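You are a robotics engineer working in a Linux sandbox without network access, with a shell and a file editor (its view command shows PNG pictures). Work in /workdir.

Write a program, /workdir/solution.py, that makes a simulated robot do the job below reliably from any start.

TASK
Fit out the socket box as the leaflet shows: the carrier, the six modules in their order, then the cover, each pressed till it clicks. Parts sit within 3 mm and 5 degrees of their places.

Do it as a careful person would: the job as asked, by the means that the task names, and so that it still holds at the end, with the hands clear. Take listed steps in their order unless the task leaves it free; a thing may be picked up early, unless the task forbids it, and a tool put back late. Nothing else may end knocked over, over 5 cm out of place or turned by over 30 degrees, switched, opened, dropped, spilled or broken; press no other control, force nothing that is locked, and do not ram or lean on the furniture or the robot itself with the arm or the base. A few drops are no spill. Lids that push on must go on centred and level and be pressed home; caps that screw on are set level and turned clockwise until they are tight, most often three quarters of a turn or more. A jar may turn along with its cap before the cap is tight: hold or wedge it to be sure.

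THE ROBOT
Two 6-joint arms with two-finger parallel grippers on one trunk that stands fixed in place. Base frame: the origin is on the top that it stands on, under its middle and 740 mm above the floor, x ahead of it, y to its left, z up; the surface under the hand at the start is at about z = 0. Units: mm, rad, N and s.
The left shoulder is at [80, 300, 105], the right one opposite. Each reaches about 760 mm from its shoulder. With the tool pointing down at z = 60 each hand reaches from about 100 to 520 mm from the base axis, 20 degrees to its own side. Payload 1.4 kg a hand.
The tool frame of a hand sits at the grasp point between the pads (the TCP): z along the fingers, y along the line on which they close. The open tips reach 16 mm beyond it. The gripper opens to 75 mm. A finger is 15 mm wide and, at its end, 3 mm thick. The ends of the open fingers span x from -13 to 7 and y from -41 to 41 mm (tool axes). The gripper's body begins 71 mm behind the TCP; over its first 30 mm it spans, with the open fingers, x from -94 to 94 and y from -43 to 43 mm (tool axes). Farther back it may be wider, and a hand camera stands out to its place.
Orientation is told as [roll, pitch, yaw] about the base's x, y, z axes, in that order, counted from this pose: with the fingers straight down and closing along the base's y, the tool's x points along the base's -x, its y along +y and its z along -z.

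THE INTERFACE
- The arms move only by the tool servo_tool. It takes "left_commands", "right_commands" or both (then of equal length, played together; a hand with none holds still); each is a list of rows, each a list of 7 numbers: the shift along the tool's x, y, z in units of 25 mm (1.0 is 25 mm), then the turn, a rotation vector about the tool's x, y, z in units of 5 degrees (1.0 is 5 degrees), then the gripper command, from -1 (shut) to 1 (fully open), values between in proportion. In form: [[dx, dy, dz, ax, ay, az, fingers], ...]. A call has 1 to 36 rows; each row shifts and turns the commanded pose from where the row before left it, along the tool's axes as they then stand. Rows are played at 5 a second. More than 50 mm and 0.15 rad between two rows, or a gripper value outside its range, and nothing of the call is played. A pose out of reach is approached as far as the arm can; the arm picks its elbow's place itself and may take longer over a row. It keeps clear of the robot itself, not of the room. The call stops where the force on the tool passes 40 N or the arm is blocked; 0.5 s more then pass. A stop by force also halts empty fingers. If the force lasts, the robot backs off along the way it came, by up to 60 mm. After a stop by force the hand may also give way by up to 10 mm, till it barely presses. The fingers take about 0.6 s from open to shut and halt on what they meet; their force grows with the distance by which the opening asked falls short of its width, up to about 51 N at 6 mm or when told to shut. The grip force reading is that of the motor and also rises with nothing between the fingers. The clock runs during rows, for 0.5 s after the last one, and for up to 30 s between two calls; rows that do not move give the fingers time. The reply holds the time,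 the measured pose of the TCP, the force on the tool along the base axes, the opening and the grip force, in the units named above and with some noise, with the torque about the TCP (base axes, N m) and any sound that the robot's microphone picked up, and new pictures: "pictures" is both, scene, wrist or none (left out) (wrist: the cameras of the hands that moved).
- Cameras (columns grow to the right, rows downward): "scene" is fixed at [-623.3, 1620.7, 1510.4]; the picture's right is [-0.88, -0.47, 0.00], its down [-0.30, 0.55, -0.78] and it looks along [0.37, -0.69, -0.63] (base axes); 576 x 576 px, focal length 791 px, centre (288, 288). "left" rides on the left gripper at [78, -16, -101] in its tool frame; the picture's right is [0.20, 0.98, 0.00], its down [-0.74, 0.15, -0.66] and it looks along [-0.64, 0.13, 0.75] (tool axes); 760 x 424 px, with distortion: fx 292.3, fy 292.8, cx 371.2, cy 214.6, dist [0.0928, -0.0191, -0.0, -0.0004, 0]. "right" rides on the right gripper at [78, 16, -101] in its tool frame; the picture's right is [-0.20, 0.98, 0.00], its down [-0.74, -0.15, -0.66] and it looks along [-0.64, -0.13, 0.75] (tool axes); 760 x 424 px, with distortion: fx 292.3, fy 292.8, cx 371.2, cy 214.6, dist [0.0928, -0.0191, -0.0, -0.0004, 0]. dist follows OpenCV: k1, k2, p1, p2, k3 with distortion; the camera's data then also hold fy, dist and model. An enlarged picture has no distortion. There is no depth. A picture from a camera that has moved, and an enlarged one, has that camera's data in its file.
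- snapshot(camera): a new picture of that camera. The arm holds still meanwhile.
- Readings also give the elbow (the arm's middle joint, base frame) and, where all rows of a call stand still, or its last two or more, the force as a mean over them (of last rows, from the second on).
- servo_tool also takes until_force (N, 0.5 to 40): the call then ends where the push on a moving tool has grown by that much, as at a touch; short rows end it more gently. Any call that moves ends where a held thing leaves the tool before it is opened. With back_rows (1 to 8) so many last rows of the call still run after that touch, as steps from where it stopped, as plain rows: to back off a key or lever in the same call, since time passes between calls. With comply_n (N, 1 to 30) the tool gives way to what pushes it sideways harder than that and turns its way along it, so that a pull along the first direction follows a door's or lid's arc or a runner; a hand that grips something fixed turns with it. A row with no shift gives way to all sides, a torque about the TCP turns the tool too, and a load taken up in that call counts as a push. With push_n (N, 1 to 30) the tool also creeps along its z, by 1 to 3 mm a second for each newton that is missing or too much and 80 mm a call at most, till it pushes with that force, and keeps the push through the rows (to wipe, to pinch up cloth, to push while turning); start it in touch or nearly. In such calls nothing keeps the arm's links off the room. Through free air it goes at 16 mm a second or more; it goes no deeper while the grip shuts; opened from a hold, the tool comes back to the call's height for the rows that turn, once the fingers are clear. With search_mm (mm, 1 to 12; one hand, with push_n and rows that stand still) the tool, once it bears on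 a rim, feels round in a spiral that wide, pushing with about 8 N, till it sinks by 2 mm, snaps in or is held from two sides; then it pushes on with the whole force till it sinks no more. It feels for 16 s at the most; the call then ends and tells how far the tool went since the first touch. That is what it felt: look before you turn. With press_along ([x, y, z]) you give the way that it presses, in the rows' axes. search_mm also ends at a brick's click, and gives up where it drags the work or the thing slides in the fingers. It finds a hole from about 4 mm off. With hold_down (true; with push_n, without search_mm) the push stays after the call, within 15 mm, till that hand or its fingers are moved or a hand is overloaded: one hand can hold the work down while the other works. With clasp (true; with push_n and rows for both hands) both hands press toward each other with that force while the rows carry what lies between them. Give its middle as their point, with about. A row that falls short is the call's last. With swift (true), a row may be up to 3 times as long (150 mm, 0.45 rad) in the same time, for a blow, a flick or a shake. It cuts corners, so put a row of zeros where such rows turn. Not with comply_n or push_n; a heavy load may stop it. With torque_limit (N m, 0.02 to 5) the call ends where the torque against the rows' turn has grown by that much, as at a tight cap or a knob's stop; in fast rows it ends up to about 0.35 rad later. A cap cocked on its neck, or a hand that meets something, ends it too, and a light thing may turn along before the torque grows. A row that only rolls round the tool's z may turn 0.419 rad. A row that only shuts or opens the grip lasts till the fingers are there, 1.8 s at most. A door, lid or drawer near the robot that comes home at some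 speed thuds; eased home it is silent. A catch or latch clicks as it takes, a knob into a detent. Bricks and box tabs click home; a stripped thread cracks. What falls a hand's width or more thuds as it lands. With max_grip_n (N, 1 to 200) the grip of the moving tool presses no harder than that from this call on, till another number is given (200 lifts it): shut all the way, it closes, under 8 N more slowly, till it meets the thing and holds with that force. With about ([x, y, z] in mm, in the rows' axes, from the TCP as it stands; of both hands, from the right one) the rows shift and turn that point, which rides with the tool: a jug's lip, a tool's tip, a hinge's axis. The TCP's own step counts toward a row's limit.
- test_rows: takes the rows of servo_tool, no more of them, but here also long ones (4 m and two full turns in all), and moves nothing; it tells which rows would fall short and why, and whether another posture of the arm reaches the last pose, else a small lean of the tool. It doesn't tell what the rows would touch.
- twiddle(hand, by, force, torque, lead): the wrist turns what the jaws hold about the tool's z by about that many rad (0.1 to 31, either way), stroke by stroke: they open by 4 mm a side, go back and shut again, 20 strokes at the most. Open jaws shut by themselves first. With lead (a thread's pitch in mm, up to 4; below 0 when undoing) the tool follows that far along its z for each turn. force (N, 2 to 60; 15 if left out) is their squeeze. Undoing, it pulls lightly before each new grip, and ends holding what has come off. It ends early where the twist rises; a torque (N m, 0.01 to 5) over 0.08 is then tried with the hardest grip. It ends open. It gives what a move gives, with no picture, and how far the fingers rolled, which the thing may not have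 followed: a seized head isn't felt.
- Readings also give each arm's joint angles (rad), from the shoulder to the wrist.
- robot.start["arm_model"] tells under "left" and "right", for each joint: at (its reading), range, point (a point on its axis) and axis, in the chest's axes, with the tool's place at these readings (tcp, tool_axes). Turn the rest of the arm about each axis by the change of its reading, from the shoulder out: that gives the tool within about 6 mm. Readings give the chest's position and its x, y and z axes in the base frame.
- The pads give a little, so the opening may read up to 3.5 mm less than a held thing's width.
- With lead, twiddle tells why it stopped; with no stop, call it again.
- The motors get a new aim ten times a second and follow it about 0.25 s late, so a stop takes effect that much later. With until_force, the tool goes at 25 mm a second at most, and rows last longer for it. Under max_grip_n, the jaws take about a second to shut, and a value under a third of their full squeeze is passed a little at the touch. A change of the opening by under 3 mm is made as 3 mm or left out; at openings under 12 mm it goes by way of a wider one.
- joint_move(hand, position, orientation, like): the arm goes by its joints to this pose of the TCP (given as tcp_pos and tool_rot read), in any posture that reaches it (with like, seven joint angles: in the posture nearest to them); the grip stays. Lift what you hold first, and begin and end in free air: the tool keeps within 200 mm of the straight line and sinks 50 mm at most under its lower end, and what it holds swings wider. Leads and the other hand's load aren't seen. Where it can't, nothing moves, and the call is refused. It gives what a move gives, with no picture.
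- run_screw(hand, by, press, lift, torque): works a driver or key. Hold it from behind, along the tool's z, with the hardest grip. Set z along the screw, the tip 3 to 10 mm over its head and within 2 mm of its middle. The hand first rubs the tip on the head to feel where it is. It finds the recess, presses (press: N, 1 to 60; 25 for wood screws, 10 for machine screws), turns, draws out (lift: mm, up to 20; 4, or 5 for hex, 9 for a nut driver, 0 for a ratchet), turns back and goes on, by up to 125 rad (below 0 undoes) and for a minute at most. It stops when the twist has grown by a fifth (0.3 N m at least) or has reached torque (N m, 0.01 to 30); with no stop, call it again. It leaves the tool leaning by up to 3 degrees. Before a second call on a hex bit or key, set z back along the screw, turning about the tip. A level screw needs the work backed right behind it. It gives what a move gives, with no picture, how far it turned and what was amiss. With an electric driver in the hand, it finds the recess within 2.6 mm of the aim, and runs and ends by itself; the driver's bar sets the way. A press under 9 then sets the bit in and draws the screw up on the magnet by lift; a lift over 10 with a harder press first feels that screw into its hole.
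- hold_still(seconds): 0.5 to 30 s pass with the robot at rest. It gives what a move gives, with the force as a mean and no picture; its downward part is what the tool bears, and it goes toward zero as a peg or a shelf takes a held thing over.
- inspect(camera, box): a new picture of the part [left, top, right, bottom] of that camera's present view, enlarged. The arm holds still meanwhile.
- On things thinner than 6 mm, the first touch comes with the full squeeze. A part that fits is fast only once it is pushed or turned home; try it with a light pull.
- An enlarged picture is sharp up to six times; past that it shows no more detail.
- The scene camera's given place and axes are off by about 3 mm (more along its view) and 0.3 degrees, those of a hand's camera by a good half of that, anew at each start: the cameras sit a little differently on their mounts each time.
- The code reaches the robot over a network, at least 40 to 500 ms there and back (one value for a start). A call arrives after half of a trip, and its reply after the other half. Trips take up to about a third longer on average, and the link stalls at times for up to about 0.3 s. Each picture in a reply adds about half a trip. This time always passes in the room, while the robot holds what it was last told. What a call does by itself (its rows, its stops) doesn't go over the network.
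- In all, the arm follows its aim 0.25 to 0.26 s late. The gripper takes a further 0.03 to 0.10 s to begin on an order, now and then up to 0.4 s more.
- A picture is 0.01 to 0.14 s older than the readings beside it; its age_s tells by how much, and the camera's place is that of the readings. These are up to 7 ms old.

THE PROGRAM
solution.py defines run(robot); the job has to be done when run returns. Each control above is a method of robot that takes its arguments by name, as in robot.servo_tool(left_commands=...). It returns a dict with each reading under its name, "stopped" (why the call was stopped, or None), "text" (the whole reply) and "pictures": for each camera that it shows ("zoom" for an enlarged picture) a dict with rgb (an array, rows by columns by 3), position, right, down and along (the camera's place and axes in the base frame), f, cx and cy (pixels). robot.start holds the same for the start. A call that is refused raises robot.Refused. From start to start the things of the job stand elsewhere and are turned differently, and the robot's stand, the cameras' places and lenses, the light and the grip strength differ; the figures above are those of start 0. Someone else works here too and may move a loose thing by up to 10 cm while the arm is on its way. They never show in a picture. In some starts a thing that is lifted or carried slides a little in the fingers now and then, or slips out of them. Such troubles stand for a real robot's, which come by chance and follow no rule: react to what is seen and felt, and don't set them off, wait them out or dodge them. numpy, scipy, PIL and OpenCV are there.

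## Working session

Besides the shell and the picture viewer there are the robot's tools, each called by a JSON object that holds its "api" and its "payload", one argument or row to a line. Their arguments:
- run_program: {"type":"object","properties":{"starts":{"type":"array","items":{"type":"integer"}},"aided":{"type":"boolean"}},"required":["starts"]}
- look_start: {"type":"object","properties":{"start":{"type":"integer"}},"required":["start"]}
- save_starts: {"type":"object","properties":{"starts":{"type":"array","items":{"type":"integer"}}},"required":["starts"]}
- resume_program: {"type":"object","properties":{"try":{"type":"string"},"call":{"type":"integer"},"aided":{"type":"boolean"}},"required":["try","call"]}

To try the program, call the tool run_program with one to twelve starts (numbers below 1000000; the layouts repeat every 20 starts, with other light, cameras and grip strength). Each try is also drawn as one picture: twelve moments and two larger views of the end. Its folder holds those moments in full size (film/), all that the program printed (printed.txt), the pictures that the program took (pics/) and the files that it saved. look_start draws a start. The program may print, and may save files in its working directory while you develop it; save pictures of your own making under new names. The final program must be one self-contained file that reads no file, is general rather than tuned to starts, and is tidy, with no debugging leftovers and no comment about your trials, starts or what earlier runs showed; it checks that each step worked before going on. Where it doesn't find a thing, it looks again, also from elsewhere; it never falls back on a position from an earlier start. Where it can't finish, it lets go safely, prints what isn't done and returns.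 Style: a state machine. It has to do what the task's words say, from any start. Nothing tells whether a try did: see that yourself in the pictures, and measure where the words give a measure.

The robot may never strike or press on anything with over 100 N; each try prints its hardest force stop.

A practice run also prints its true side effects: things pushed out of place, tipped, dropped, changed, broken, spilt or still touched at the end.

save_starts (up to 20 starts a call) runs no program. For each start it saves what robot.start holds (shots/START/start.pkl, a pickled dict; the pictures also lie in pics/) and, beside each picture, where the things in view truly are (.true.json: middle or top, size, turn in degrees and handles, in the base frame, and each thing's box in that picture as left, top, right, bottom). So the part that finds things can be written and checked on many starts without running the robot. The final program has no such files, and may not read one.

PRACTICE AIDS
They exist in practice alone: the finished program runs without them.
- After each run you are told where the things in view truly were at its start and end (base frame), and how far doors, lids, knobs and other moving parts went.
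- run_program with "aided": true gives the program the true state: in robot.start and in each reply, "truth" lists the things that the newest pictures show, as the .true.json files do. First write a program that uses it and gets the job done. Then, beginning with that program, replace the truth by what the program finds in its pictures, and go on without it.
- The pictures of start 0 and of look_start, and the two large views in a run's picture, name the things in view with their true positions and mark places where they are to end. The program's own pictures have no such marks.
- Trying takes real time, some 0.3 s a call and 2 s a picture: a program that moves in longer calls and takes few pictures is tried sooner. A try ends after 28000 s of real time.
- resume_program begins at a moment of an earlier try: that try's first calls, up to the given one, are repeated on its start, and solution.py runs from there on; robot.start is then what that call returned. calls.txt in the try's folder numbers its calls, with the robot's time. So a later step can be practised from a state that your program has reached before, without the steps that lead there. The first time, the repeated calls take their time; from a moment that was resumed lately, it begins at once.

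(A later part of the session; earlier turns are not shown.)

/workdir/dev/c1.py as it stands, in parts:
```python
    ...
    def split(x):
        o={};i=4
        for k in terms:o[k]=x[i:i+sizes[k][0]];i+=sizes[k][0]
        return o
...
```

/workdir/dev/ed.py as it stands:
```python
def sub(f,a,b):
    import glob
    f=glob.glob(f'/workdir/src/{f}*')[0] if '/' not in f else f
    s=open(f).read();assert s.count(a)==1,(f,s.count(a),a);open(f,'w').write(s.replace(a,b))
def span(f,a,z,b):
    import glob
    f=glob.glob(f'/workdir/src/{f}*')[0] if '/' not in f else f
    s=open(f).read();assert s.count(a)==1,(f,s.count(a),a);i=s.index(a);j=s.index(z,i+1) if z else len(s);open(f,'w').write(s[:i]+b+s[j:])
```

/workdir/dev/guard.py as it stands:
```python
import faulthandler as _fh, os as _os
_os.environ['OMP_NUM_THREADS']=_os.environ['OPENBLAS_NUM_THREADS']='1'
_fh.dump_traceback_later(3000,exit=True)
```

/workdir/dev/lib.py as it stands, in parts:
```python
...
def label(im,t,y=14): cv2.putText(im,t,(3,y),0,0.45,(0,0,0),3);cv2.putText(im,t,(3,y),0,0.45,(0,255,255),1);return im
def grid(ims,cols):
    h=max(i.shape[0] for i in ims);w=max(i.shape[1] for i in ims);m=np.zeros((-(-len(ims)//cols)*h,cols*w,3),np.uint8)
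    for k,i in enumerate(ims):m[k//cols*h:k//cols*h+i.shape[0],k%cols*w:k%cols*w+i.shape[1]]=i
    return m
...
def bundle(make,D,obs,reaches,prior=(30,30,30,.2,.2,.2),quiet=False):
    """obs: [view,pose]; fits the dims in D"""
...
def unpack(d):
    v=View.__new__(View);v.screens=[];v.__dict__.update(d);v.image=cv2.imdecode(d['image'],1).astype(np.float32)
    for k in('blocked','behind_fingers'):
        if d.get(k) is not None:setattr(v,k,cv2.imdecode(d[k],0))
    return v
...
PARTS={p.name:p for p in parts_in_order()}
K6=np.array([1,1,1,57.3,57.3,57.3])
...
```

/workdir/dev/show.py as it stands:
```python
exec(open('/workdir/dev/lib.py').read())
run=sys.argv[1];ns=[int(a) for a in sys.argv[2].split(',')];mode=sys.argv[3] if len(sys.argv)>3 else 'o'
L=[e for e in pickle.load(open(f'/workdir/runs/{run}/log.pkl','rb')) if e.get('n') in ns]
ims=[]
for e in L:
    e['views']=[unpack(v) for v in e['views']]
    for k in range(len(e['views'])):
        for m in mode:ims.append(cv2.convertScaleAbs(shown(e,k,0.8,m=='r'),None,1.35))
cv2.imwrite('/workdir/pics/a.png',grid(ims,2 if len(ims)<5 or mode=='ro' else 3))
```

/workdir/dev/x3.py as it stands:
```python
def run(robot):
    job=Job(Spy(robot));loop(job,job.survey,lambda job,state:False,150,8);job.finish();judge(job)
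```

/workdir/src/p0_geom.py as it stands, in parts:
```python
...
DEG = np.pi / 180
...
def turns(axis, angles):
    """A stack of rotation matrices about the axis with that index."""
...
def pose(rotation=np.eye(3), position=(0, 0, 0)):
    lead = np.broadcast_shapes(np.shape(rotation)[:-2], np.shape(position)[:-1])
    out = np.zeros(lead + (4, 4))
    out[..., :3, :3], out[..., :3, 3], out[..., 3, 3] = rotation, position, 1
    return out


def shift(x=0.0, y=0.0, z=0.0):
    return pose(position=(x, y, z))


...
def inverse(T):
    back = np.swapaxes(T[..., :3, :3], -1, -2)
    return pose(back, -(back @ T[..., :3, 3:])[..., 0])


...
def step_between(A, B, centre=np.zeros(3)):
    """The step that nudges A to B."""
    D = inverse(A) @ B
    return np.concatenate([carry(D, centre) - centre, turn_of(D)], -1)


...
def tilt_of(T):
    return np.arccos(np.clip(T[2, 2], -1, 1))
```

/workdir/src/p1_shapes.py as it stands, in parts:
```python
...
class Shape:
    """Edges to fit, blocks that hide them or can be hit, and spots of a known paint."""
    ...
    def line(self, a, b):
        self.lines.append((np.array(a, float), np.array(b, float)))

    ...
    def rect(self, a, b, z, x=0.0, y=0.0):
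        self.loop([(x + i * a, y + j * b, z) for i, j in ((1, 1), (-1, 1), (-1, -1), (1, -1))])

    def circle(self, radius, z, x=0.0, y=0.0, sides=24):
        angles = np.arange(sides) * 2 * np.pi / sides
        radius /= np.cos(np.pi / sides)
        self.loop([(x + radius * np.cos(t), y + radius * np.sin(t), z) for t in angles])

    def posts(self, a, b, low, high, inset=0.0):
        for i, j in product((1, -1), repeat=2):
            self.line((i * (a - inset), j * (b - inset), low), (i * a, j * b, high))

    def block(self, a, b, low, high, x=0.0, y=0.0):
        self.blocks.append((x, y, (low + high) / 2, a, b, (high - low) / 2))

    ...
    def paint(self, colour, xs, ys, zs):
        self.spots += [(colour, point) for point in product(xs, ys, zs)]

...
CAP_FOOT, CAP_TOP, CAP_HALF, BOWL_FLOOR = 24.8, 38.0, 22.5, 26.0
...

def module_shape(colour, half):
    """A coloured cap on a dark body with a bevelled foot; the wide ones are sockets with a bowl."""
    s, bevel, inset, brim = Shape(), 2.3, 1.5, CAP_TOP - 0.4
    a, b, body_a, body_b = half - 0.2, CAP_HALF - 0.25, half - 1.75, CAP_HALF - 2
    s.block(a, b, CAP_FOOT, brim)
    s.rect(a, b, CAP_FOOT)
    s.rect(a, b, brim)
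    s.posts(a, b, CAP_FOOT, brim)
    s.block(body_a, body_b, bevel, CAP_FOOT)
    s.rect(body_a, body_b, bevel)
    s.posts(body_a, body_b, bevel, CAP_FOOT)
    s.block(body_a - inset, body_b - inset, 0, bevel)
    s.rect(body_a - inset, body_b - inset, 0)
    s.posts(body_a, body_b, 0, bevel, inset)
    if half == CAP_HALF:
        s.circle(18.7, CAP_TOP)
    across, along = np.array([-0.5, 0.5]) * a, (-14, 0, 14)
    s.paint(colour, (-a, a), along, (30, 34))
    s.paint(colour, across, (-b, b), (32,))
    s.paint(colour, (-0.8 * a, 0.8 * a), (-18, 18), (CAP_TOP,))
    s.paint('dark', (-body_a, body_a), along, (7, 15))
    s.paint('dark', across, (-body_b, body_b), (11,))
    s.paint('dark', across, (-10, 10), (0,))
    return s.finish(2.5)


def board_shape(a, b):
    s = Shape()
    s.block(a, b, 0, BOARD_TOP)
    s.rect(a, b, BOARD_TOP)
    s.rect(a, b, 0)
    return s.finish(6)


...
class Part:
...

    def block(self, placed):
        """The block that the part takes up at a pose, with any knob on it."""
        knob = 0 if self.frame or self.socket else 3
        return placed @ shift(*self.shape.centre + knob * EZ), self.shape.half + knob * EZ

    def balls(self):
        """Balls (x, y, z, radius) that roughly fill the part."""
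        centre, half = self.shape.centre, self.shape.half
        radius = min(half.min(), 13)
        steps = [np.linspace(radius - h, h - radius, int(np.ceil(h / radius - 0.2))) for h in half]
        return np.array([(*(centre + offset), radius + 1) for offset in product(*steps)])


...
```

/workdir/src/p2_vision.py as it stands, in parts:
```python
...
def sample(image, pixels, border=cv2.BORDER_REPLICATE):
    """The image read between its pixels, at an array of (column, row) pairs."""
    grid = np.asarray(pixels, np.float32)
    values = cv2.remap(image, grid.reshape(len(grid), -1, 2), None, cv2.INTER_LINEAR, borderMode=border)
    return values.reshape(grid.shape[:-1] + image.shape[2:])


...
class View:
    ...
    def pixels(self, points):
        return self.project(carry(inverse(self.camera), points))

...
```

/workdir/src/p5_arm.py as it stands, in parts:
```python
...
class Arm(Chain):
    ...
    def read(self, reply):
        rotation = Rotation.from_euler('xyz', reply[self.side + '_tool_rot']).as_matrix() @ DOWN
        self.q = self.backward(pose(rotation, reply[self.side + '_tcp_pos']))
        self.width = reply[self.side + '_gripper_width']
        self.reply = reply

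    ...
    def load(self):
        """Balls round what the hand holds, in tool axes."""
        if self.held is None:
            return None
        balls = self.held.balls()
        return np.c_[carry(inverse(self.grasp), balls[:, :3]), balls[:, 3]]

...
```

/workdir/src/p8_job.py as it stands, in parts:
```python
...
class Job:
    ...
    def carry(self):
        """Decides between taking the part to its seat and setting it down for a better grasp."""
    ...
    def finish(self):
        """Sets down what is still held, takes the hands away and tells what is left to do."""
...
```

View /workdir/pics/a.png

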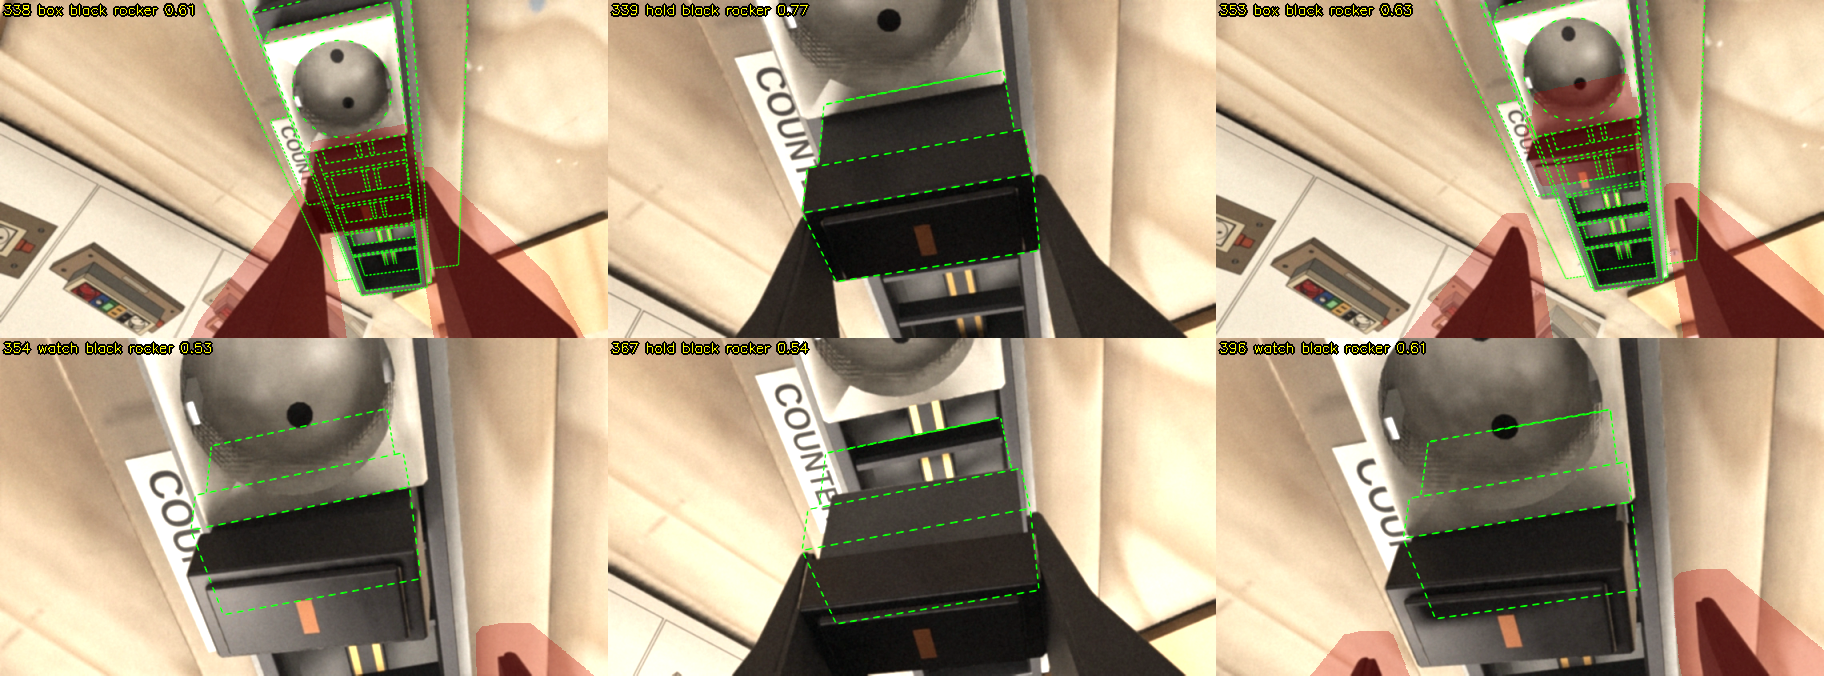

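```bash
cd /workdir && cat > dev/tru.py <<'E'
exec(open('/workdir/dev/lib.py').read())
run=sys.argv[1];lo,hi=int(sys.argv[2]),int(sys.argv[3])
for e in pickle.load(open(f'/workdir/runs/{run}/log.pkl','rb')):
    if lo<=e.get('n',-1)<=hi and e['tag']!='box':
        t=e['truth'][e['part'].split()[0]];b=e['truth']['box'];p=PARTS[e['part']]
        d=turns(2,-b['yaw']*DEG)@(np.array(t['centre'])-b['centre'])-p.seat[:3,3]
        print(e['n'],e['tag'],e['part'],'true',d[:2],t['foot_top_z'],t['size'],'tilt',t['tilt'],'yaw',(t['yaw']-b['yaw']+90)%180-90,'est',step_between(e['box']@p.seat,e['P'],p.shape.centre)*K6)
E
python3 dev/tru.py 019_start4 329 440; python3 dev/tru.py 019_start3 270 300; grep -n -A3 -E 'lowered' runs/019_start3/log.txt | sed -n '13,22p' | cut -c1-140;  grep -h -B1 -A12 'lowered' runs/019_start5/log.txt | grep -B14 -A12 '== tap' | cut -c1-130
```

```text
330 hold black rocker true [1.5  2.45] [90.0, 131.0] [22.0, 45.0, 40.0] tilt 1 yaw 0.0 est [ 2.08  2.06 48.85  0.13  0.31  0.22]
333 hold black rocker true [0.14 2.82] [82.0, 122.0] [22.0, 45.0, 40.0] tilt 1 yaw 0.0 est [ 0.85  2.32 39.19 -0.03  0.09  0.24]
339 hold black rocker true [-0.73  2.32] [71.0, 111.0] [22.0, 45.0, 40.0] tilt 1 yaw 0.0 est [-1.09  2.07 28.64  0.32  2.58  0.7 ]
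354 watch black rocker true [-0.96 -1.28] [56.0, 102.0] [22.0, 45.0, 40.0] tilt 7 yaw -1.0 est [-1.38 -3.69  0.95 -0.25 -1.3  -0.45]
358 watch black rocker true [-0.96 -1.28] [56.0, 102.0] [22.0, 45.0, 40.0] tilt 7 yaw -1.0 est [-3.65 -3.36  2.51  0.36 -0.32 -0.26]
361 watch black rocker true [-0.96 -1.28] [56.0, 102.0] [22.0, 45.0, 40.0] tilt 7 yaw -1.0 est [-4.05 -2.84  2.41  0.74  0.86  0.01]
367 hold black rocker true [-2.33 -0.91] [103.0, 147.0] [22.0, 45.0, 40.0] tilt 5 yaw 0.0 est [-5.1  -2.73 49.58  0.74 -2.24  0.48]
370 hold black rocker true [2.   1.59] [103.0, 146.0] [22.0, 45.0, 40.0] tilt 3 yaw -1.0 est [-1.92  0.27 50.18 -0.86  0.74  0.05]
373 hold black rocker true [3.73 2.59] [94.0, 137.0] [22.0, 45.0, 40.0] tilt 4 yaw -1.0 est [ 0.97  2.95 40.94  1.48 -7.39  0.38]
382 hold black rocker true [ 5.23 -0.01] [78.0, 123.0] [22.0, 45.0, 40.0] tilt 7 yaw -1.0 est [ 0.04  1.41 26.75  2.07 14.21 -1.31]
396 watch black rocker true [-1.83 -1.78] [56.0, 102.0] [22.0, 45.0, 40.0] tilt 6 yaw 0.0 est [-1.72 -0.7   1.56 -0.57 -1.44 -0.46]
422 watch black rocker true [-0.36  3.69] [51.0, 103.0] [22.0, 45.0, 40.0] tilt 18 yaw 0.0 est [-2.41  0.09  1.73 -0.58 -0.48 -0.76]
440 watch black rocker true [0.14 2.82] [46.0, 103.0] [22.0, 45.0, 40.0] tilt 31 yaw 0.0 est [-1.3   0.05  0.65 -0.88 -0.57 -0.87]
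273 hold yellow charger true [  12.97 -366.27] [50.0, 76.0] [22.0, 45.0, 38.0] tilt 86 yaw -21.0 est [  16.12 -368.43    0.86 -103.44   19.85  124.76]
277 hold yellow charger true [-3.21  1.52] [84.0, 125.0] [22.0, 45.0, 38.0] tilt 7 yaw 0.0 est [-0.71  1.53 42.55 -0.41 -1.55  0.26]
279 hold yellow charger true [-3.17  2.52] [85.0, 126.0] [22.0, 45.0, 38.0] tilt 7 yaw 0.0 est [-2.79  1.55 43.29 -1.68  5.05  0.12]
283 hold yellow charger true [-0.14  3.42] [69.0, 109.0] [22.0, 45.0, 38.0] tilt 3 yaw 0.0 est [-0.55  2.5  28.29 -0.39  2.65 -0.66]
291 hold yellow charger true [ -19.66 -355.12] [49.0, 89.0] [22.0, 45.0, 38.0] tilt 2 yaw 29.0 est [ -18.06 -357.41    5.71    1.18   -1.73   29.25]
297 watch yellow charger true [ -19.66 -355.12] [9.0, 47.0] [22.0, 45.0, 38.0] tilt 0 yaw 28.0 est [ -18.71 -356.57  -31.18   -0.1    -0.87   28.19]
300 watch yellow charger true [ -19.66 -355.12] [9.0, 47.0] [22.0, 45.0, 38.0] tilt 0 yaw 28.0 est [ -19.26 -357.25  -34.95    0.11    1.75   28.91]
108-[254 39] pushed 8 False [ 0.3 -0.1  4.6  0.2 -0.  -0.1] F [2.3, 1.4, 14.9] w 44.1
109-[255 39] TEXT None heard: snap
--
131:[287 41] lowered False [-0.  -2.5 19.  -0.1 -2.9 -0.1] F [-11.3, -4.8, 15.4] w 44.1
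132-[288 41] INTERRUPTED the yellow charger did not go in
133-[288 41] == recover 
134-[288 41] == choose 
--
159:[321 44] lowered False [ 0.9 -0.2  7.6  0.3 -0.4 -0.1] F [1.8, 2.4, 8.1] w 44.1
160-[321 44] == press yellow charger
[229 39] grip 44.2 44.5
--
[263 41] over [-0.1  0.  26.9 -0.2 -0.   0.1] F [-1.0, 1.8, -2.1] w 44.2
[264 41] lowered False [-0.9  0.   6.1 -0.   0.2  0.1] F [3.5, -2.1, 8.1] w 44.2
[264 41] == press black rocker
[265 41] pushed 8 False [-1.5 -1.1  4.4 -0.3  0.3  0.2] F [2.5, -1.1, 13.6] w 44.2
[266 41] pushed 14 False [-1.1 -0.9  0.4 -0.5  0.1  0.1] F [3.2, -1.5, 18.9] w 44.2
[267 41] pushed 20 False [-0.5 -2.8 -1.  -0.8 -0.1  0.3] F [2.1, -2.3, 22.5] w 44.2
[268 41] pushed 26 False [ 0.3 -2.6 -3.  -1.1 -0.4  0.2] F [1.2, -1.9, 26.0] w 44.2
[269 41] pushed 32 False [ 0.9 -3.3 -5.  -1.4 -0.6  0.6] F [4.6, -3.8, 32.0] w 44.2
[272 41] == verify black rocker
[273 41] box black 0.67 [ 0.9 -0.8  0.1 -0.  -0.   0. ] 
[274 41] watch black 0.76 [ 0.5 -0.7  1.3 -0.5  0.3  0.6] [ 0.3 -0.4 -1.3] tilt 1/1 yaw 0
[274 41] verify [-0.5 -0.   1.2 -0.5  0.3  0.5]
[274 41] == tap 
[283 41] TEXT None heard: snap
--
[366 51] over [-0.4  0.3 27.8  0.2 -0.3 -0.2] F [-0.9, -0.3, -0.5] w 43.8
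[367 51] lowered False [ 0.1  0.5  7.2  0.2 -0.  -0.2] F [1.3, 0.2, 8.7] w 43.8
[367 51] == press yellow charger
[368 51] pushed 8 False [-0.5 -0.1  4.8  0.1 -0.  -0.2] F [1.6, -0.7, 15.2] w 43.8
[369 51] pushed 14 False [-0.5 -0.8  0.3 -0.1 -0.2 -0. ] F [-0.3, -0.6, 16.7] w 43.8
[370 51] pushed 20 False [ 0.5 -1.3 -1.  -0.3 -0.3 -0.1] F [0.3, 0.8, 22.8] w 43.8
[371 51] TEXT None heard: snap
[371 51] pushed 26 True [ 1.4 -2.6 -4.9 -0.7 -0.8  0. ] F [-0.1, -0.9, 27.0] w 43.8
[374 51] == verify yellow charger
[375 51] == choose 
```

```bash
cd /workdir && for r in 1 5; do grep -B4 'INTERRUPTED the box' runs/019_start$r/log.txt | cut -c1-130; done; grep -B3 'INTERRUPTED' runs/019_start6/log.txt | cut -c1-130; python3 dev/show.py 019_start1 667; cp pics/a.png pics/b.png; python3 dev/show.py 019_start5 562,619; python3 -c "
import cv2,numpy as np
a,b=cv2.imread('pics/a.png'),cv2.imread('pics/b.png');cv2.imwrite('pics/a.png',np.hstack([a,b[:,:608]]))"
```

```text
[659 66] box cover 0.53 [-0.1 -0.1  0.5  0.   0.   0.2] 
[660 66] hold cover 0.56 [0.3 0.  0.  0.  0.  0. ] inhand [ 0.6 -0.7 14. ] [ 0.1 57.3 -0.3]
[666 66] over [-0.1  0.2 12.3  0.   0.1  0.1] F [-2.1, 2.1, -2.6] w 59.2
[667 66] box cover 0.46 [-0.2  0.2  0.5 -0.  -0.  -0.1] 
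[667 66] INTERRUPTED the box is not where it was
[556 65] box red 0.56 [ 0.9  0.3  0.6 -0.   0.  -0.1] 
[557 65] hold red 0.75 [ 0.   0.   0.  -0.1 -0.1  0.1] inhand [ 4.3 -1.3 26.1] [  0.1 -57.3  -0.1]
[561 66] over [ 0.1 -0.6 27.7  0.1  0.   0.1] F [-2.2, 2.1, -3.2] w 44.2
[562 66] box red 0.47 [-0.3  0.5 -0.1  0.  -0.   0. ] 
[562 66] INTERRUPTED the box is not where it was
--
[613 85] box red 0.56 [ 0.8  0.4  0.5 -0.   0.  -0.1] 
[614 85] hold red 0.76 [-0.   0.  -0.   0.   0.  -0.1] inhand [ 4.1 -1.3 26.2] [  0.3 -57.3   0.1]
[618 85] over [ 0.3 -0.3 27.1 -0.1 -0.1  0.2] F [-0.8, 1.1, -4.0] w 44.2
[619 86] box red 0.48 [-1.5 -0.8  0.   0.  -0.1  0.1] 
[619 86] INTERRUPTED the box is not where it was
[55 7] BADSIGHT left 0.36 0.82
[57 7] BADSIGHT left 0.30 0.81
[59 7] BADSIGHT left 0.28 0.74
[59 7] INTERRUPTED the box is not where it was
```

View /workdir/pics/a.png

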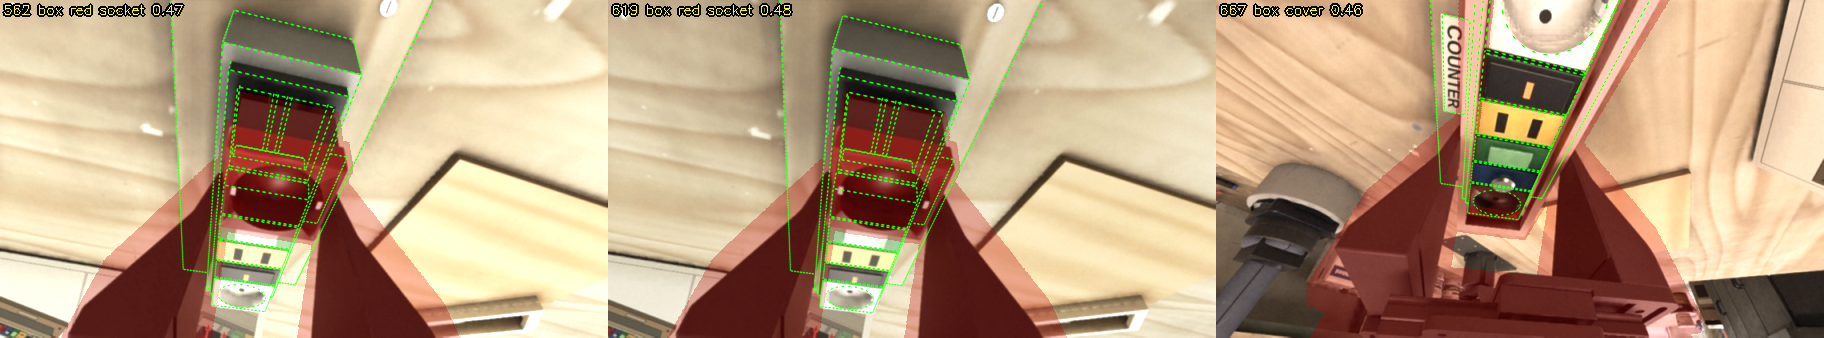

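```bash
cd /workdir && cat >> dev/lib.py <<'E'
def alllog(runs,tags,f=lambda e:True):
    out=[]
    for r in runs:
        for d in sorted(glob.glob(f'/workdir/runs/{r}*')):
            if not os.path.exists(d+'/log.pkl'):continue
            for e in pickle.load(open(d+'/log.pkl','rb')):
                if e['tag'] in tags and f(e):e['run']=d.split('/')[-1];e['packed']=e.pop('views',[]);out.append(e)
    return out
def opened(e):e=dict(e);e['views']=[unpack(v) for v in e['packed']];return e
E
cat > dev/v4.py <<'E'
exec(open('/workdir/dev/lib.py').read())
L=alllog(['018','019'],['watch'],lambda e:e['P'] is not None and tilt_of(e['P'])<.06 and e['m']>.68 and e['P'][2,3]<20)
ims=[]
for n in('black','yellow','green','blue'):
    E=[e for e in L if e['part'].startswith(n)]
    for e in E[::max(1,len(E)//5)][:5]:
        v=opened(e)['views'][0];xs,ys=np.arange(-20,20,.125),np.arange(-24,24,.125)
        g=np.dstack([*np.meshgrid(xs,ys,indexing='ij'),np.full((len(xs),len(ys)),38.)])
        im=np.clip(sample(v.image,v.pixels(carry(e['P'],g)))[...,::-1]*(2 if n=='black' else 1.2),0,255).astype(np.uint8).copy()
        for k in range(-20,21,5):cv2.line(im,(0,(k+20)*8),(6,(k+20)*8),(0,255,0));cv2.line(im,((k+24)*8,0),((k+24)*8,6),(0,255,0))
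        eye=carry(inverse(e['P']),v.camera[:3,3])-(0,0,38)
        ims.append(label(im,f'{eye[:2]/eye[2]}',310))
cv2.imwrite('/workdir/pics/a.png',grid(ims,5))
E
python3 dev/v4.py
```

```text
(no output)
```

View /workdir/pics/a.png

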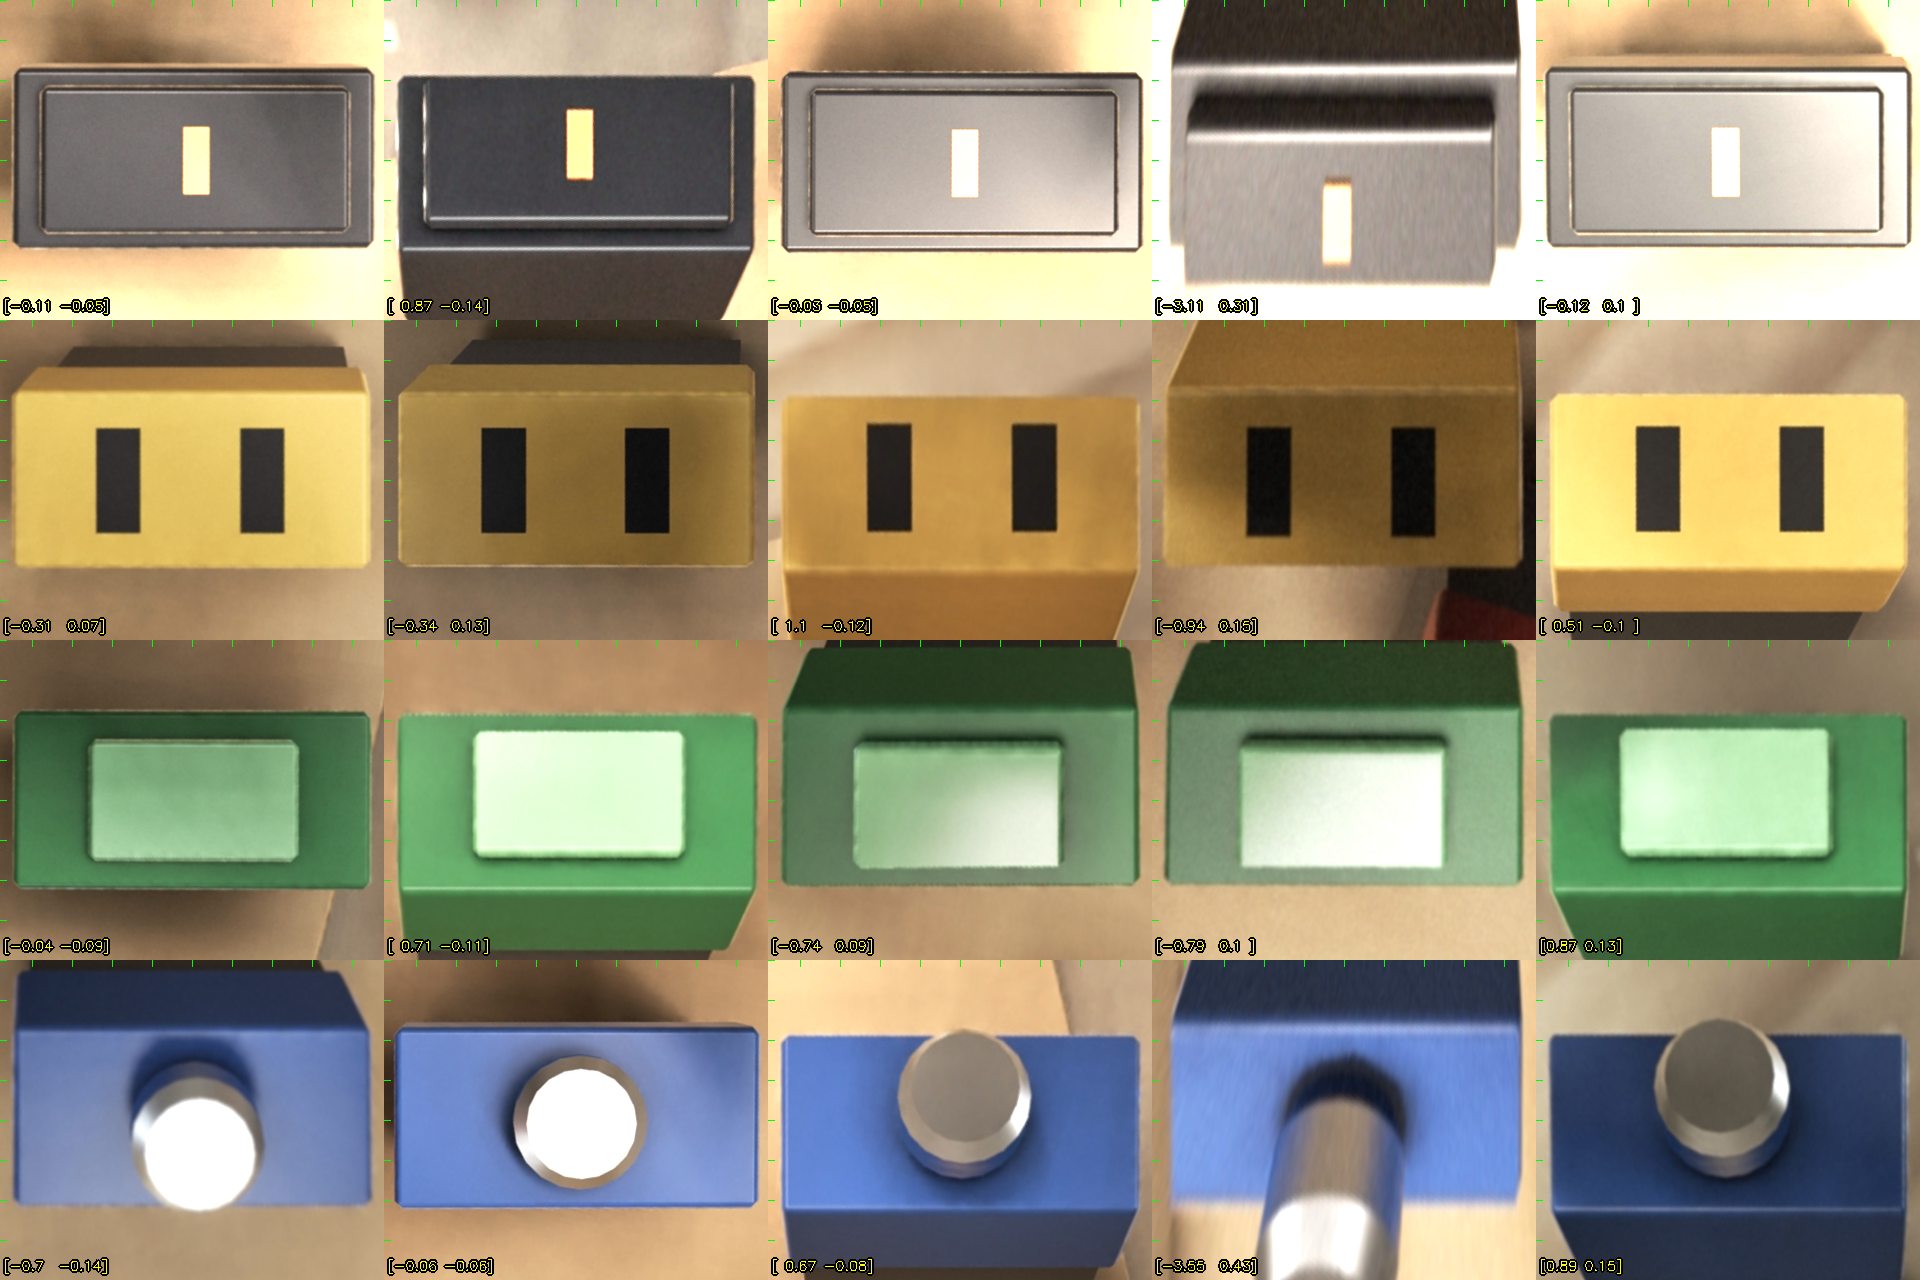

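```bash
cd /workdir && cat > /tmp/e.py <<'E'
exec(open('/workdir/dev/ed.py').read())
span('p1','def module_shape(','def board_shape','''def module_shape(colour, half, **k):
    """A coloured cap on a dark body with a bevelled foot, and what its kind has on top."""
    g = k.get
    s, bevel, inset, brim, foot = Shape(), g('bevel', 2.3), g('inset', 1.5), g('brim', 37.6), g('foot', CAP_FOOT)
    a, b, body_a, body_b = half - g('cx', 0.2), CAP_HALF - 0.25, half - g('bx', 1.75), g('by', 20.5)
    s.block(a, b, foot, brim)
    s.rect(a, b, foot)
    s.rect(a, b, brim)
    s.posts(a, b, foot, brim)
    s.block(body_a, body_b, bevel, foot)
    s.rect(body_a, body_b, bevel)
    s.posts(body_a, body_b, bevel, foot)
    s.block(body_a - inset, body_b - inset, 0, bevel)
    s.rect(body_a - inset, body_b - inset, 0)
    s.posts(body_a, body_b, 0, bevel, inset)
    if half == CAP_HALF:
        s.circle(g('r', 18.7), g('z', CAP_TOP))
    elif colour == 'dark':
        s.block(g('a', 8.9), g('b', 18.9), brim, g('z', 39.7))
        s.rect(g('a', 8.9), g('b', 18.9), g('z', 39.7))
        for _ in range(2):
            s.rect(g('a2', 4.2), g('b2', 1.65), g('z2', 40.1))
    elif colour == 'yellow':
        for y in (g('y', 9), -g('y', 9)):
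            s.rect(g('a', 6.5), g('b', 2.7), g('z', CAP_TOP), y=y)
    elif colour == 'green':
        s.block(g('a', 7.5), g('b', 12.9), brim, g('z', 39.3))
        s.rect(g('a', 7.5), g('b', 12.9), g('z', 39.3))
    else:
        s.block(5.5, 5.5, brim, 44)
        s.circle(g('r', 8), g('z', 42.5), sides=12)
        s.circle(g('r2', 6.5), g('z2', 44), sides=12)
    across, along = np.array([-0.5, 0.5]) * a, (-14, 0, 14)
    s.paint(colour, (-a, a), along, (30, 34))
    s.paint(colour, across, (-b, b), (32,))
    s.paint(colour, (-0.8 * a, 0.8 * a), (-18, 18), (40 if colour == 'dark' else CAP_TOP,))
    s.paint('dark', (-body_a, body_a), along, (7, 15))
    s.paint('dark', across, (-body_b, body_b), (11,))
    s.paint('dark', across, (-10, 10), (0,))
    return s.finish(2.5)


''')
span('p1','    def block(self, placed):','    def balls','''    def block(self, placed):
        """The block that the part takes up at a pose."""
        return placed @ shift(*self.shape.centre), self.shape.half

''')
E
python3 /tmp/e.py; cat > dev/v2.py <<'E'
exec(open('/workdir/dev/lib.py').read())
L=alllog(['018','019'],['study','watch'],lambda e:e['m']>.62 and e['P'][2,3]<40)
base=dict(cx=.2,brim=37.6,bx=1.75,by=20.5,bevel=2.3,inset=1.5,foot=24.8)
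for n,c,h,D in(('black','dark',11.25,dict(a=8.9,b=18.9,z=39.7,a2=4.2,b2=1.65,z2=40.1)),('yellow','yellow',11.25,dict(y=9,a=6.5,b=2.7,z=38)),('green','green',11.25,dict(a=7.5,b=12.9,z=39.3)),('blue','blue',11.25,dict(r=8,z=42.5,r2=6.5,z2=44)),('red','red',22.5,dict(r=18.7,z=38)),('white','white',22.5,dict(r=18.7,z=38))):
    o=[[v,e['P']] for e in L if e['part'].startswith(n) for v in opened(e)['views']][:50];print(n,len(o))
    bundle(lambda **k:module_shape(c,h,**k),{**base,**D},o,[1.2,.8,.6,.5,.4,.4])
E
python3 dev/v2.py
```

```text
black 50
cx=0.27(0.02) brim=37.72(0.05) bx=1.81(0.05) by=20.56(0.02) bevel=2.24(0.04) inset=1.44(0.05) foot=24.62(0.05) a=8.81(0.02) b=18.96(0.02) z=39.86(0.05) a2=4.11(0.04) b2=1.58(0.02) z2=40.49(0.06) scores [0.67 0.74 0.79 0.86]
yellow 50
cx=0.29(0.02) brim=37.72(0.06) bx=1.73(0.05) by=20.50(0.02) bevel=2.24(0.04) inset=1.45(0.05) foot=24.41(0.05) y=9.00(0.02) a=6.61(0.03) b=2.78(0.01) z=38.17(0.06) scores [0.71 0.73 0.76 0.82]
green 47
cx=0.27(0.02) brim=37.83(0.06) bx=1.88(0.05) by=20.56(0.02) bevel=2.24(0.04) inset=1.48(0.05) foot=24.71(0.05) a=7.71(0.02) b=13.04(0.02) z=39.29(0.06) scores [0.55 0.67 0.76 0.82]
blue 50
cx=0.28(0.01) brim=37.85(0.05) bx=1.76(0.04) by=20.57(0.02) bevel=2.26(0.03) inset=1.51(0.04) foot=24.66(0.04) r=8.00(0.02) z=42.72(0.07) r2=6.48(0.02) z2=44.24(0.07) scores [0.67 0.7  0.77 0.81]
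red 44
cx=0.25(0.02) brim=39.53(0.52) bx=1.83(0.03) by=20.39(0.02) bevel=4.60(0.52) inset=2.20(0.28) foot=26.24(0.52) r=18.89(0.02) z=39.89(0.52) scores [0.67 0.71 0.75 0.77]
white 27
cx=0.27(0.02) brim=37.41(0.71) bx=1.88(0.03) by=20.36(0.03) bevel=2.45(0.71) inset=1.54(0.51) foot=24.97(0.71) r=18.66(0.02) z=38.15(0.71) scores [0.69 0.72 0.78 0.82]
```

```bash
cd /workdir && ls && wc -l src/* && cat build.sh final.sh && cat hooks.py x3.py
```

```text
__pycache__
build.sh
dev
final.sh
mont.py
pics
runs
shots
solution.py
src
start0
tools_view.py
    96 src/p0_geom.py
   239 src/p1_shapes.py
   252 src/p2_vision.py
   202 src/p3_kin.py
   273 src/p4_find.py
   199 src/p5_arm.py
   108 src/p6_room.py
   134 src/p7_plan.py
   479 src/p8_job.py
    18 src/p9_run.py
  2000 total
#!/bin/bash
cd /workdir; (cat dev/guard.py src/p*.py; for f in "$@"; do cat dev/$f; done) > solution.py; python3 -m py_compile solution.py
#!/bin/bash
cd /workdir; cat src/p*.py | python3 -c "
import sys,re
s=sys.stdin.read()
s=s.replace('    def note(self, *what):\n        pass\n\n','')
sys.stdout.write(re.sub(r'(?m)^ *self\.note\(.*\n','',s))" > solution.py; python3 -m py_compile solution.pycat: hooks.py: No such file or directory
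cat: x3.py: No such file or directory
```

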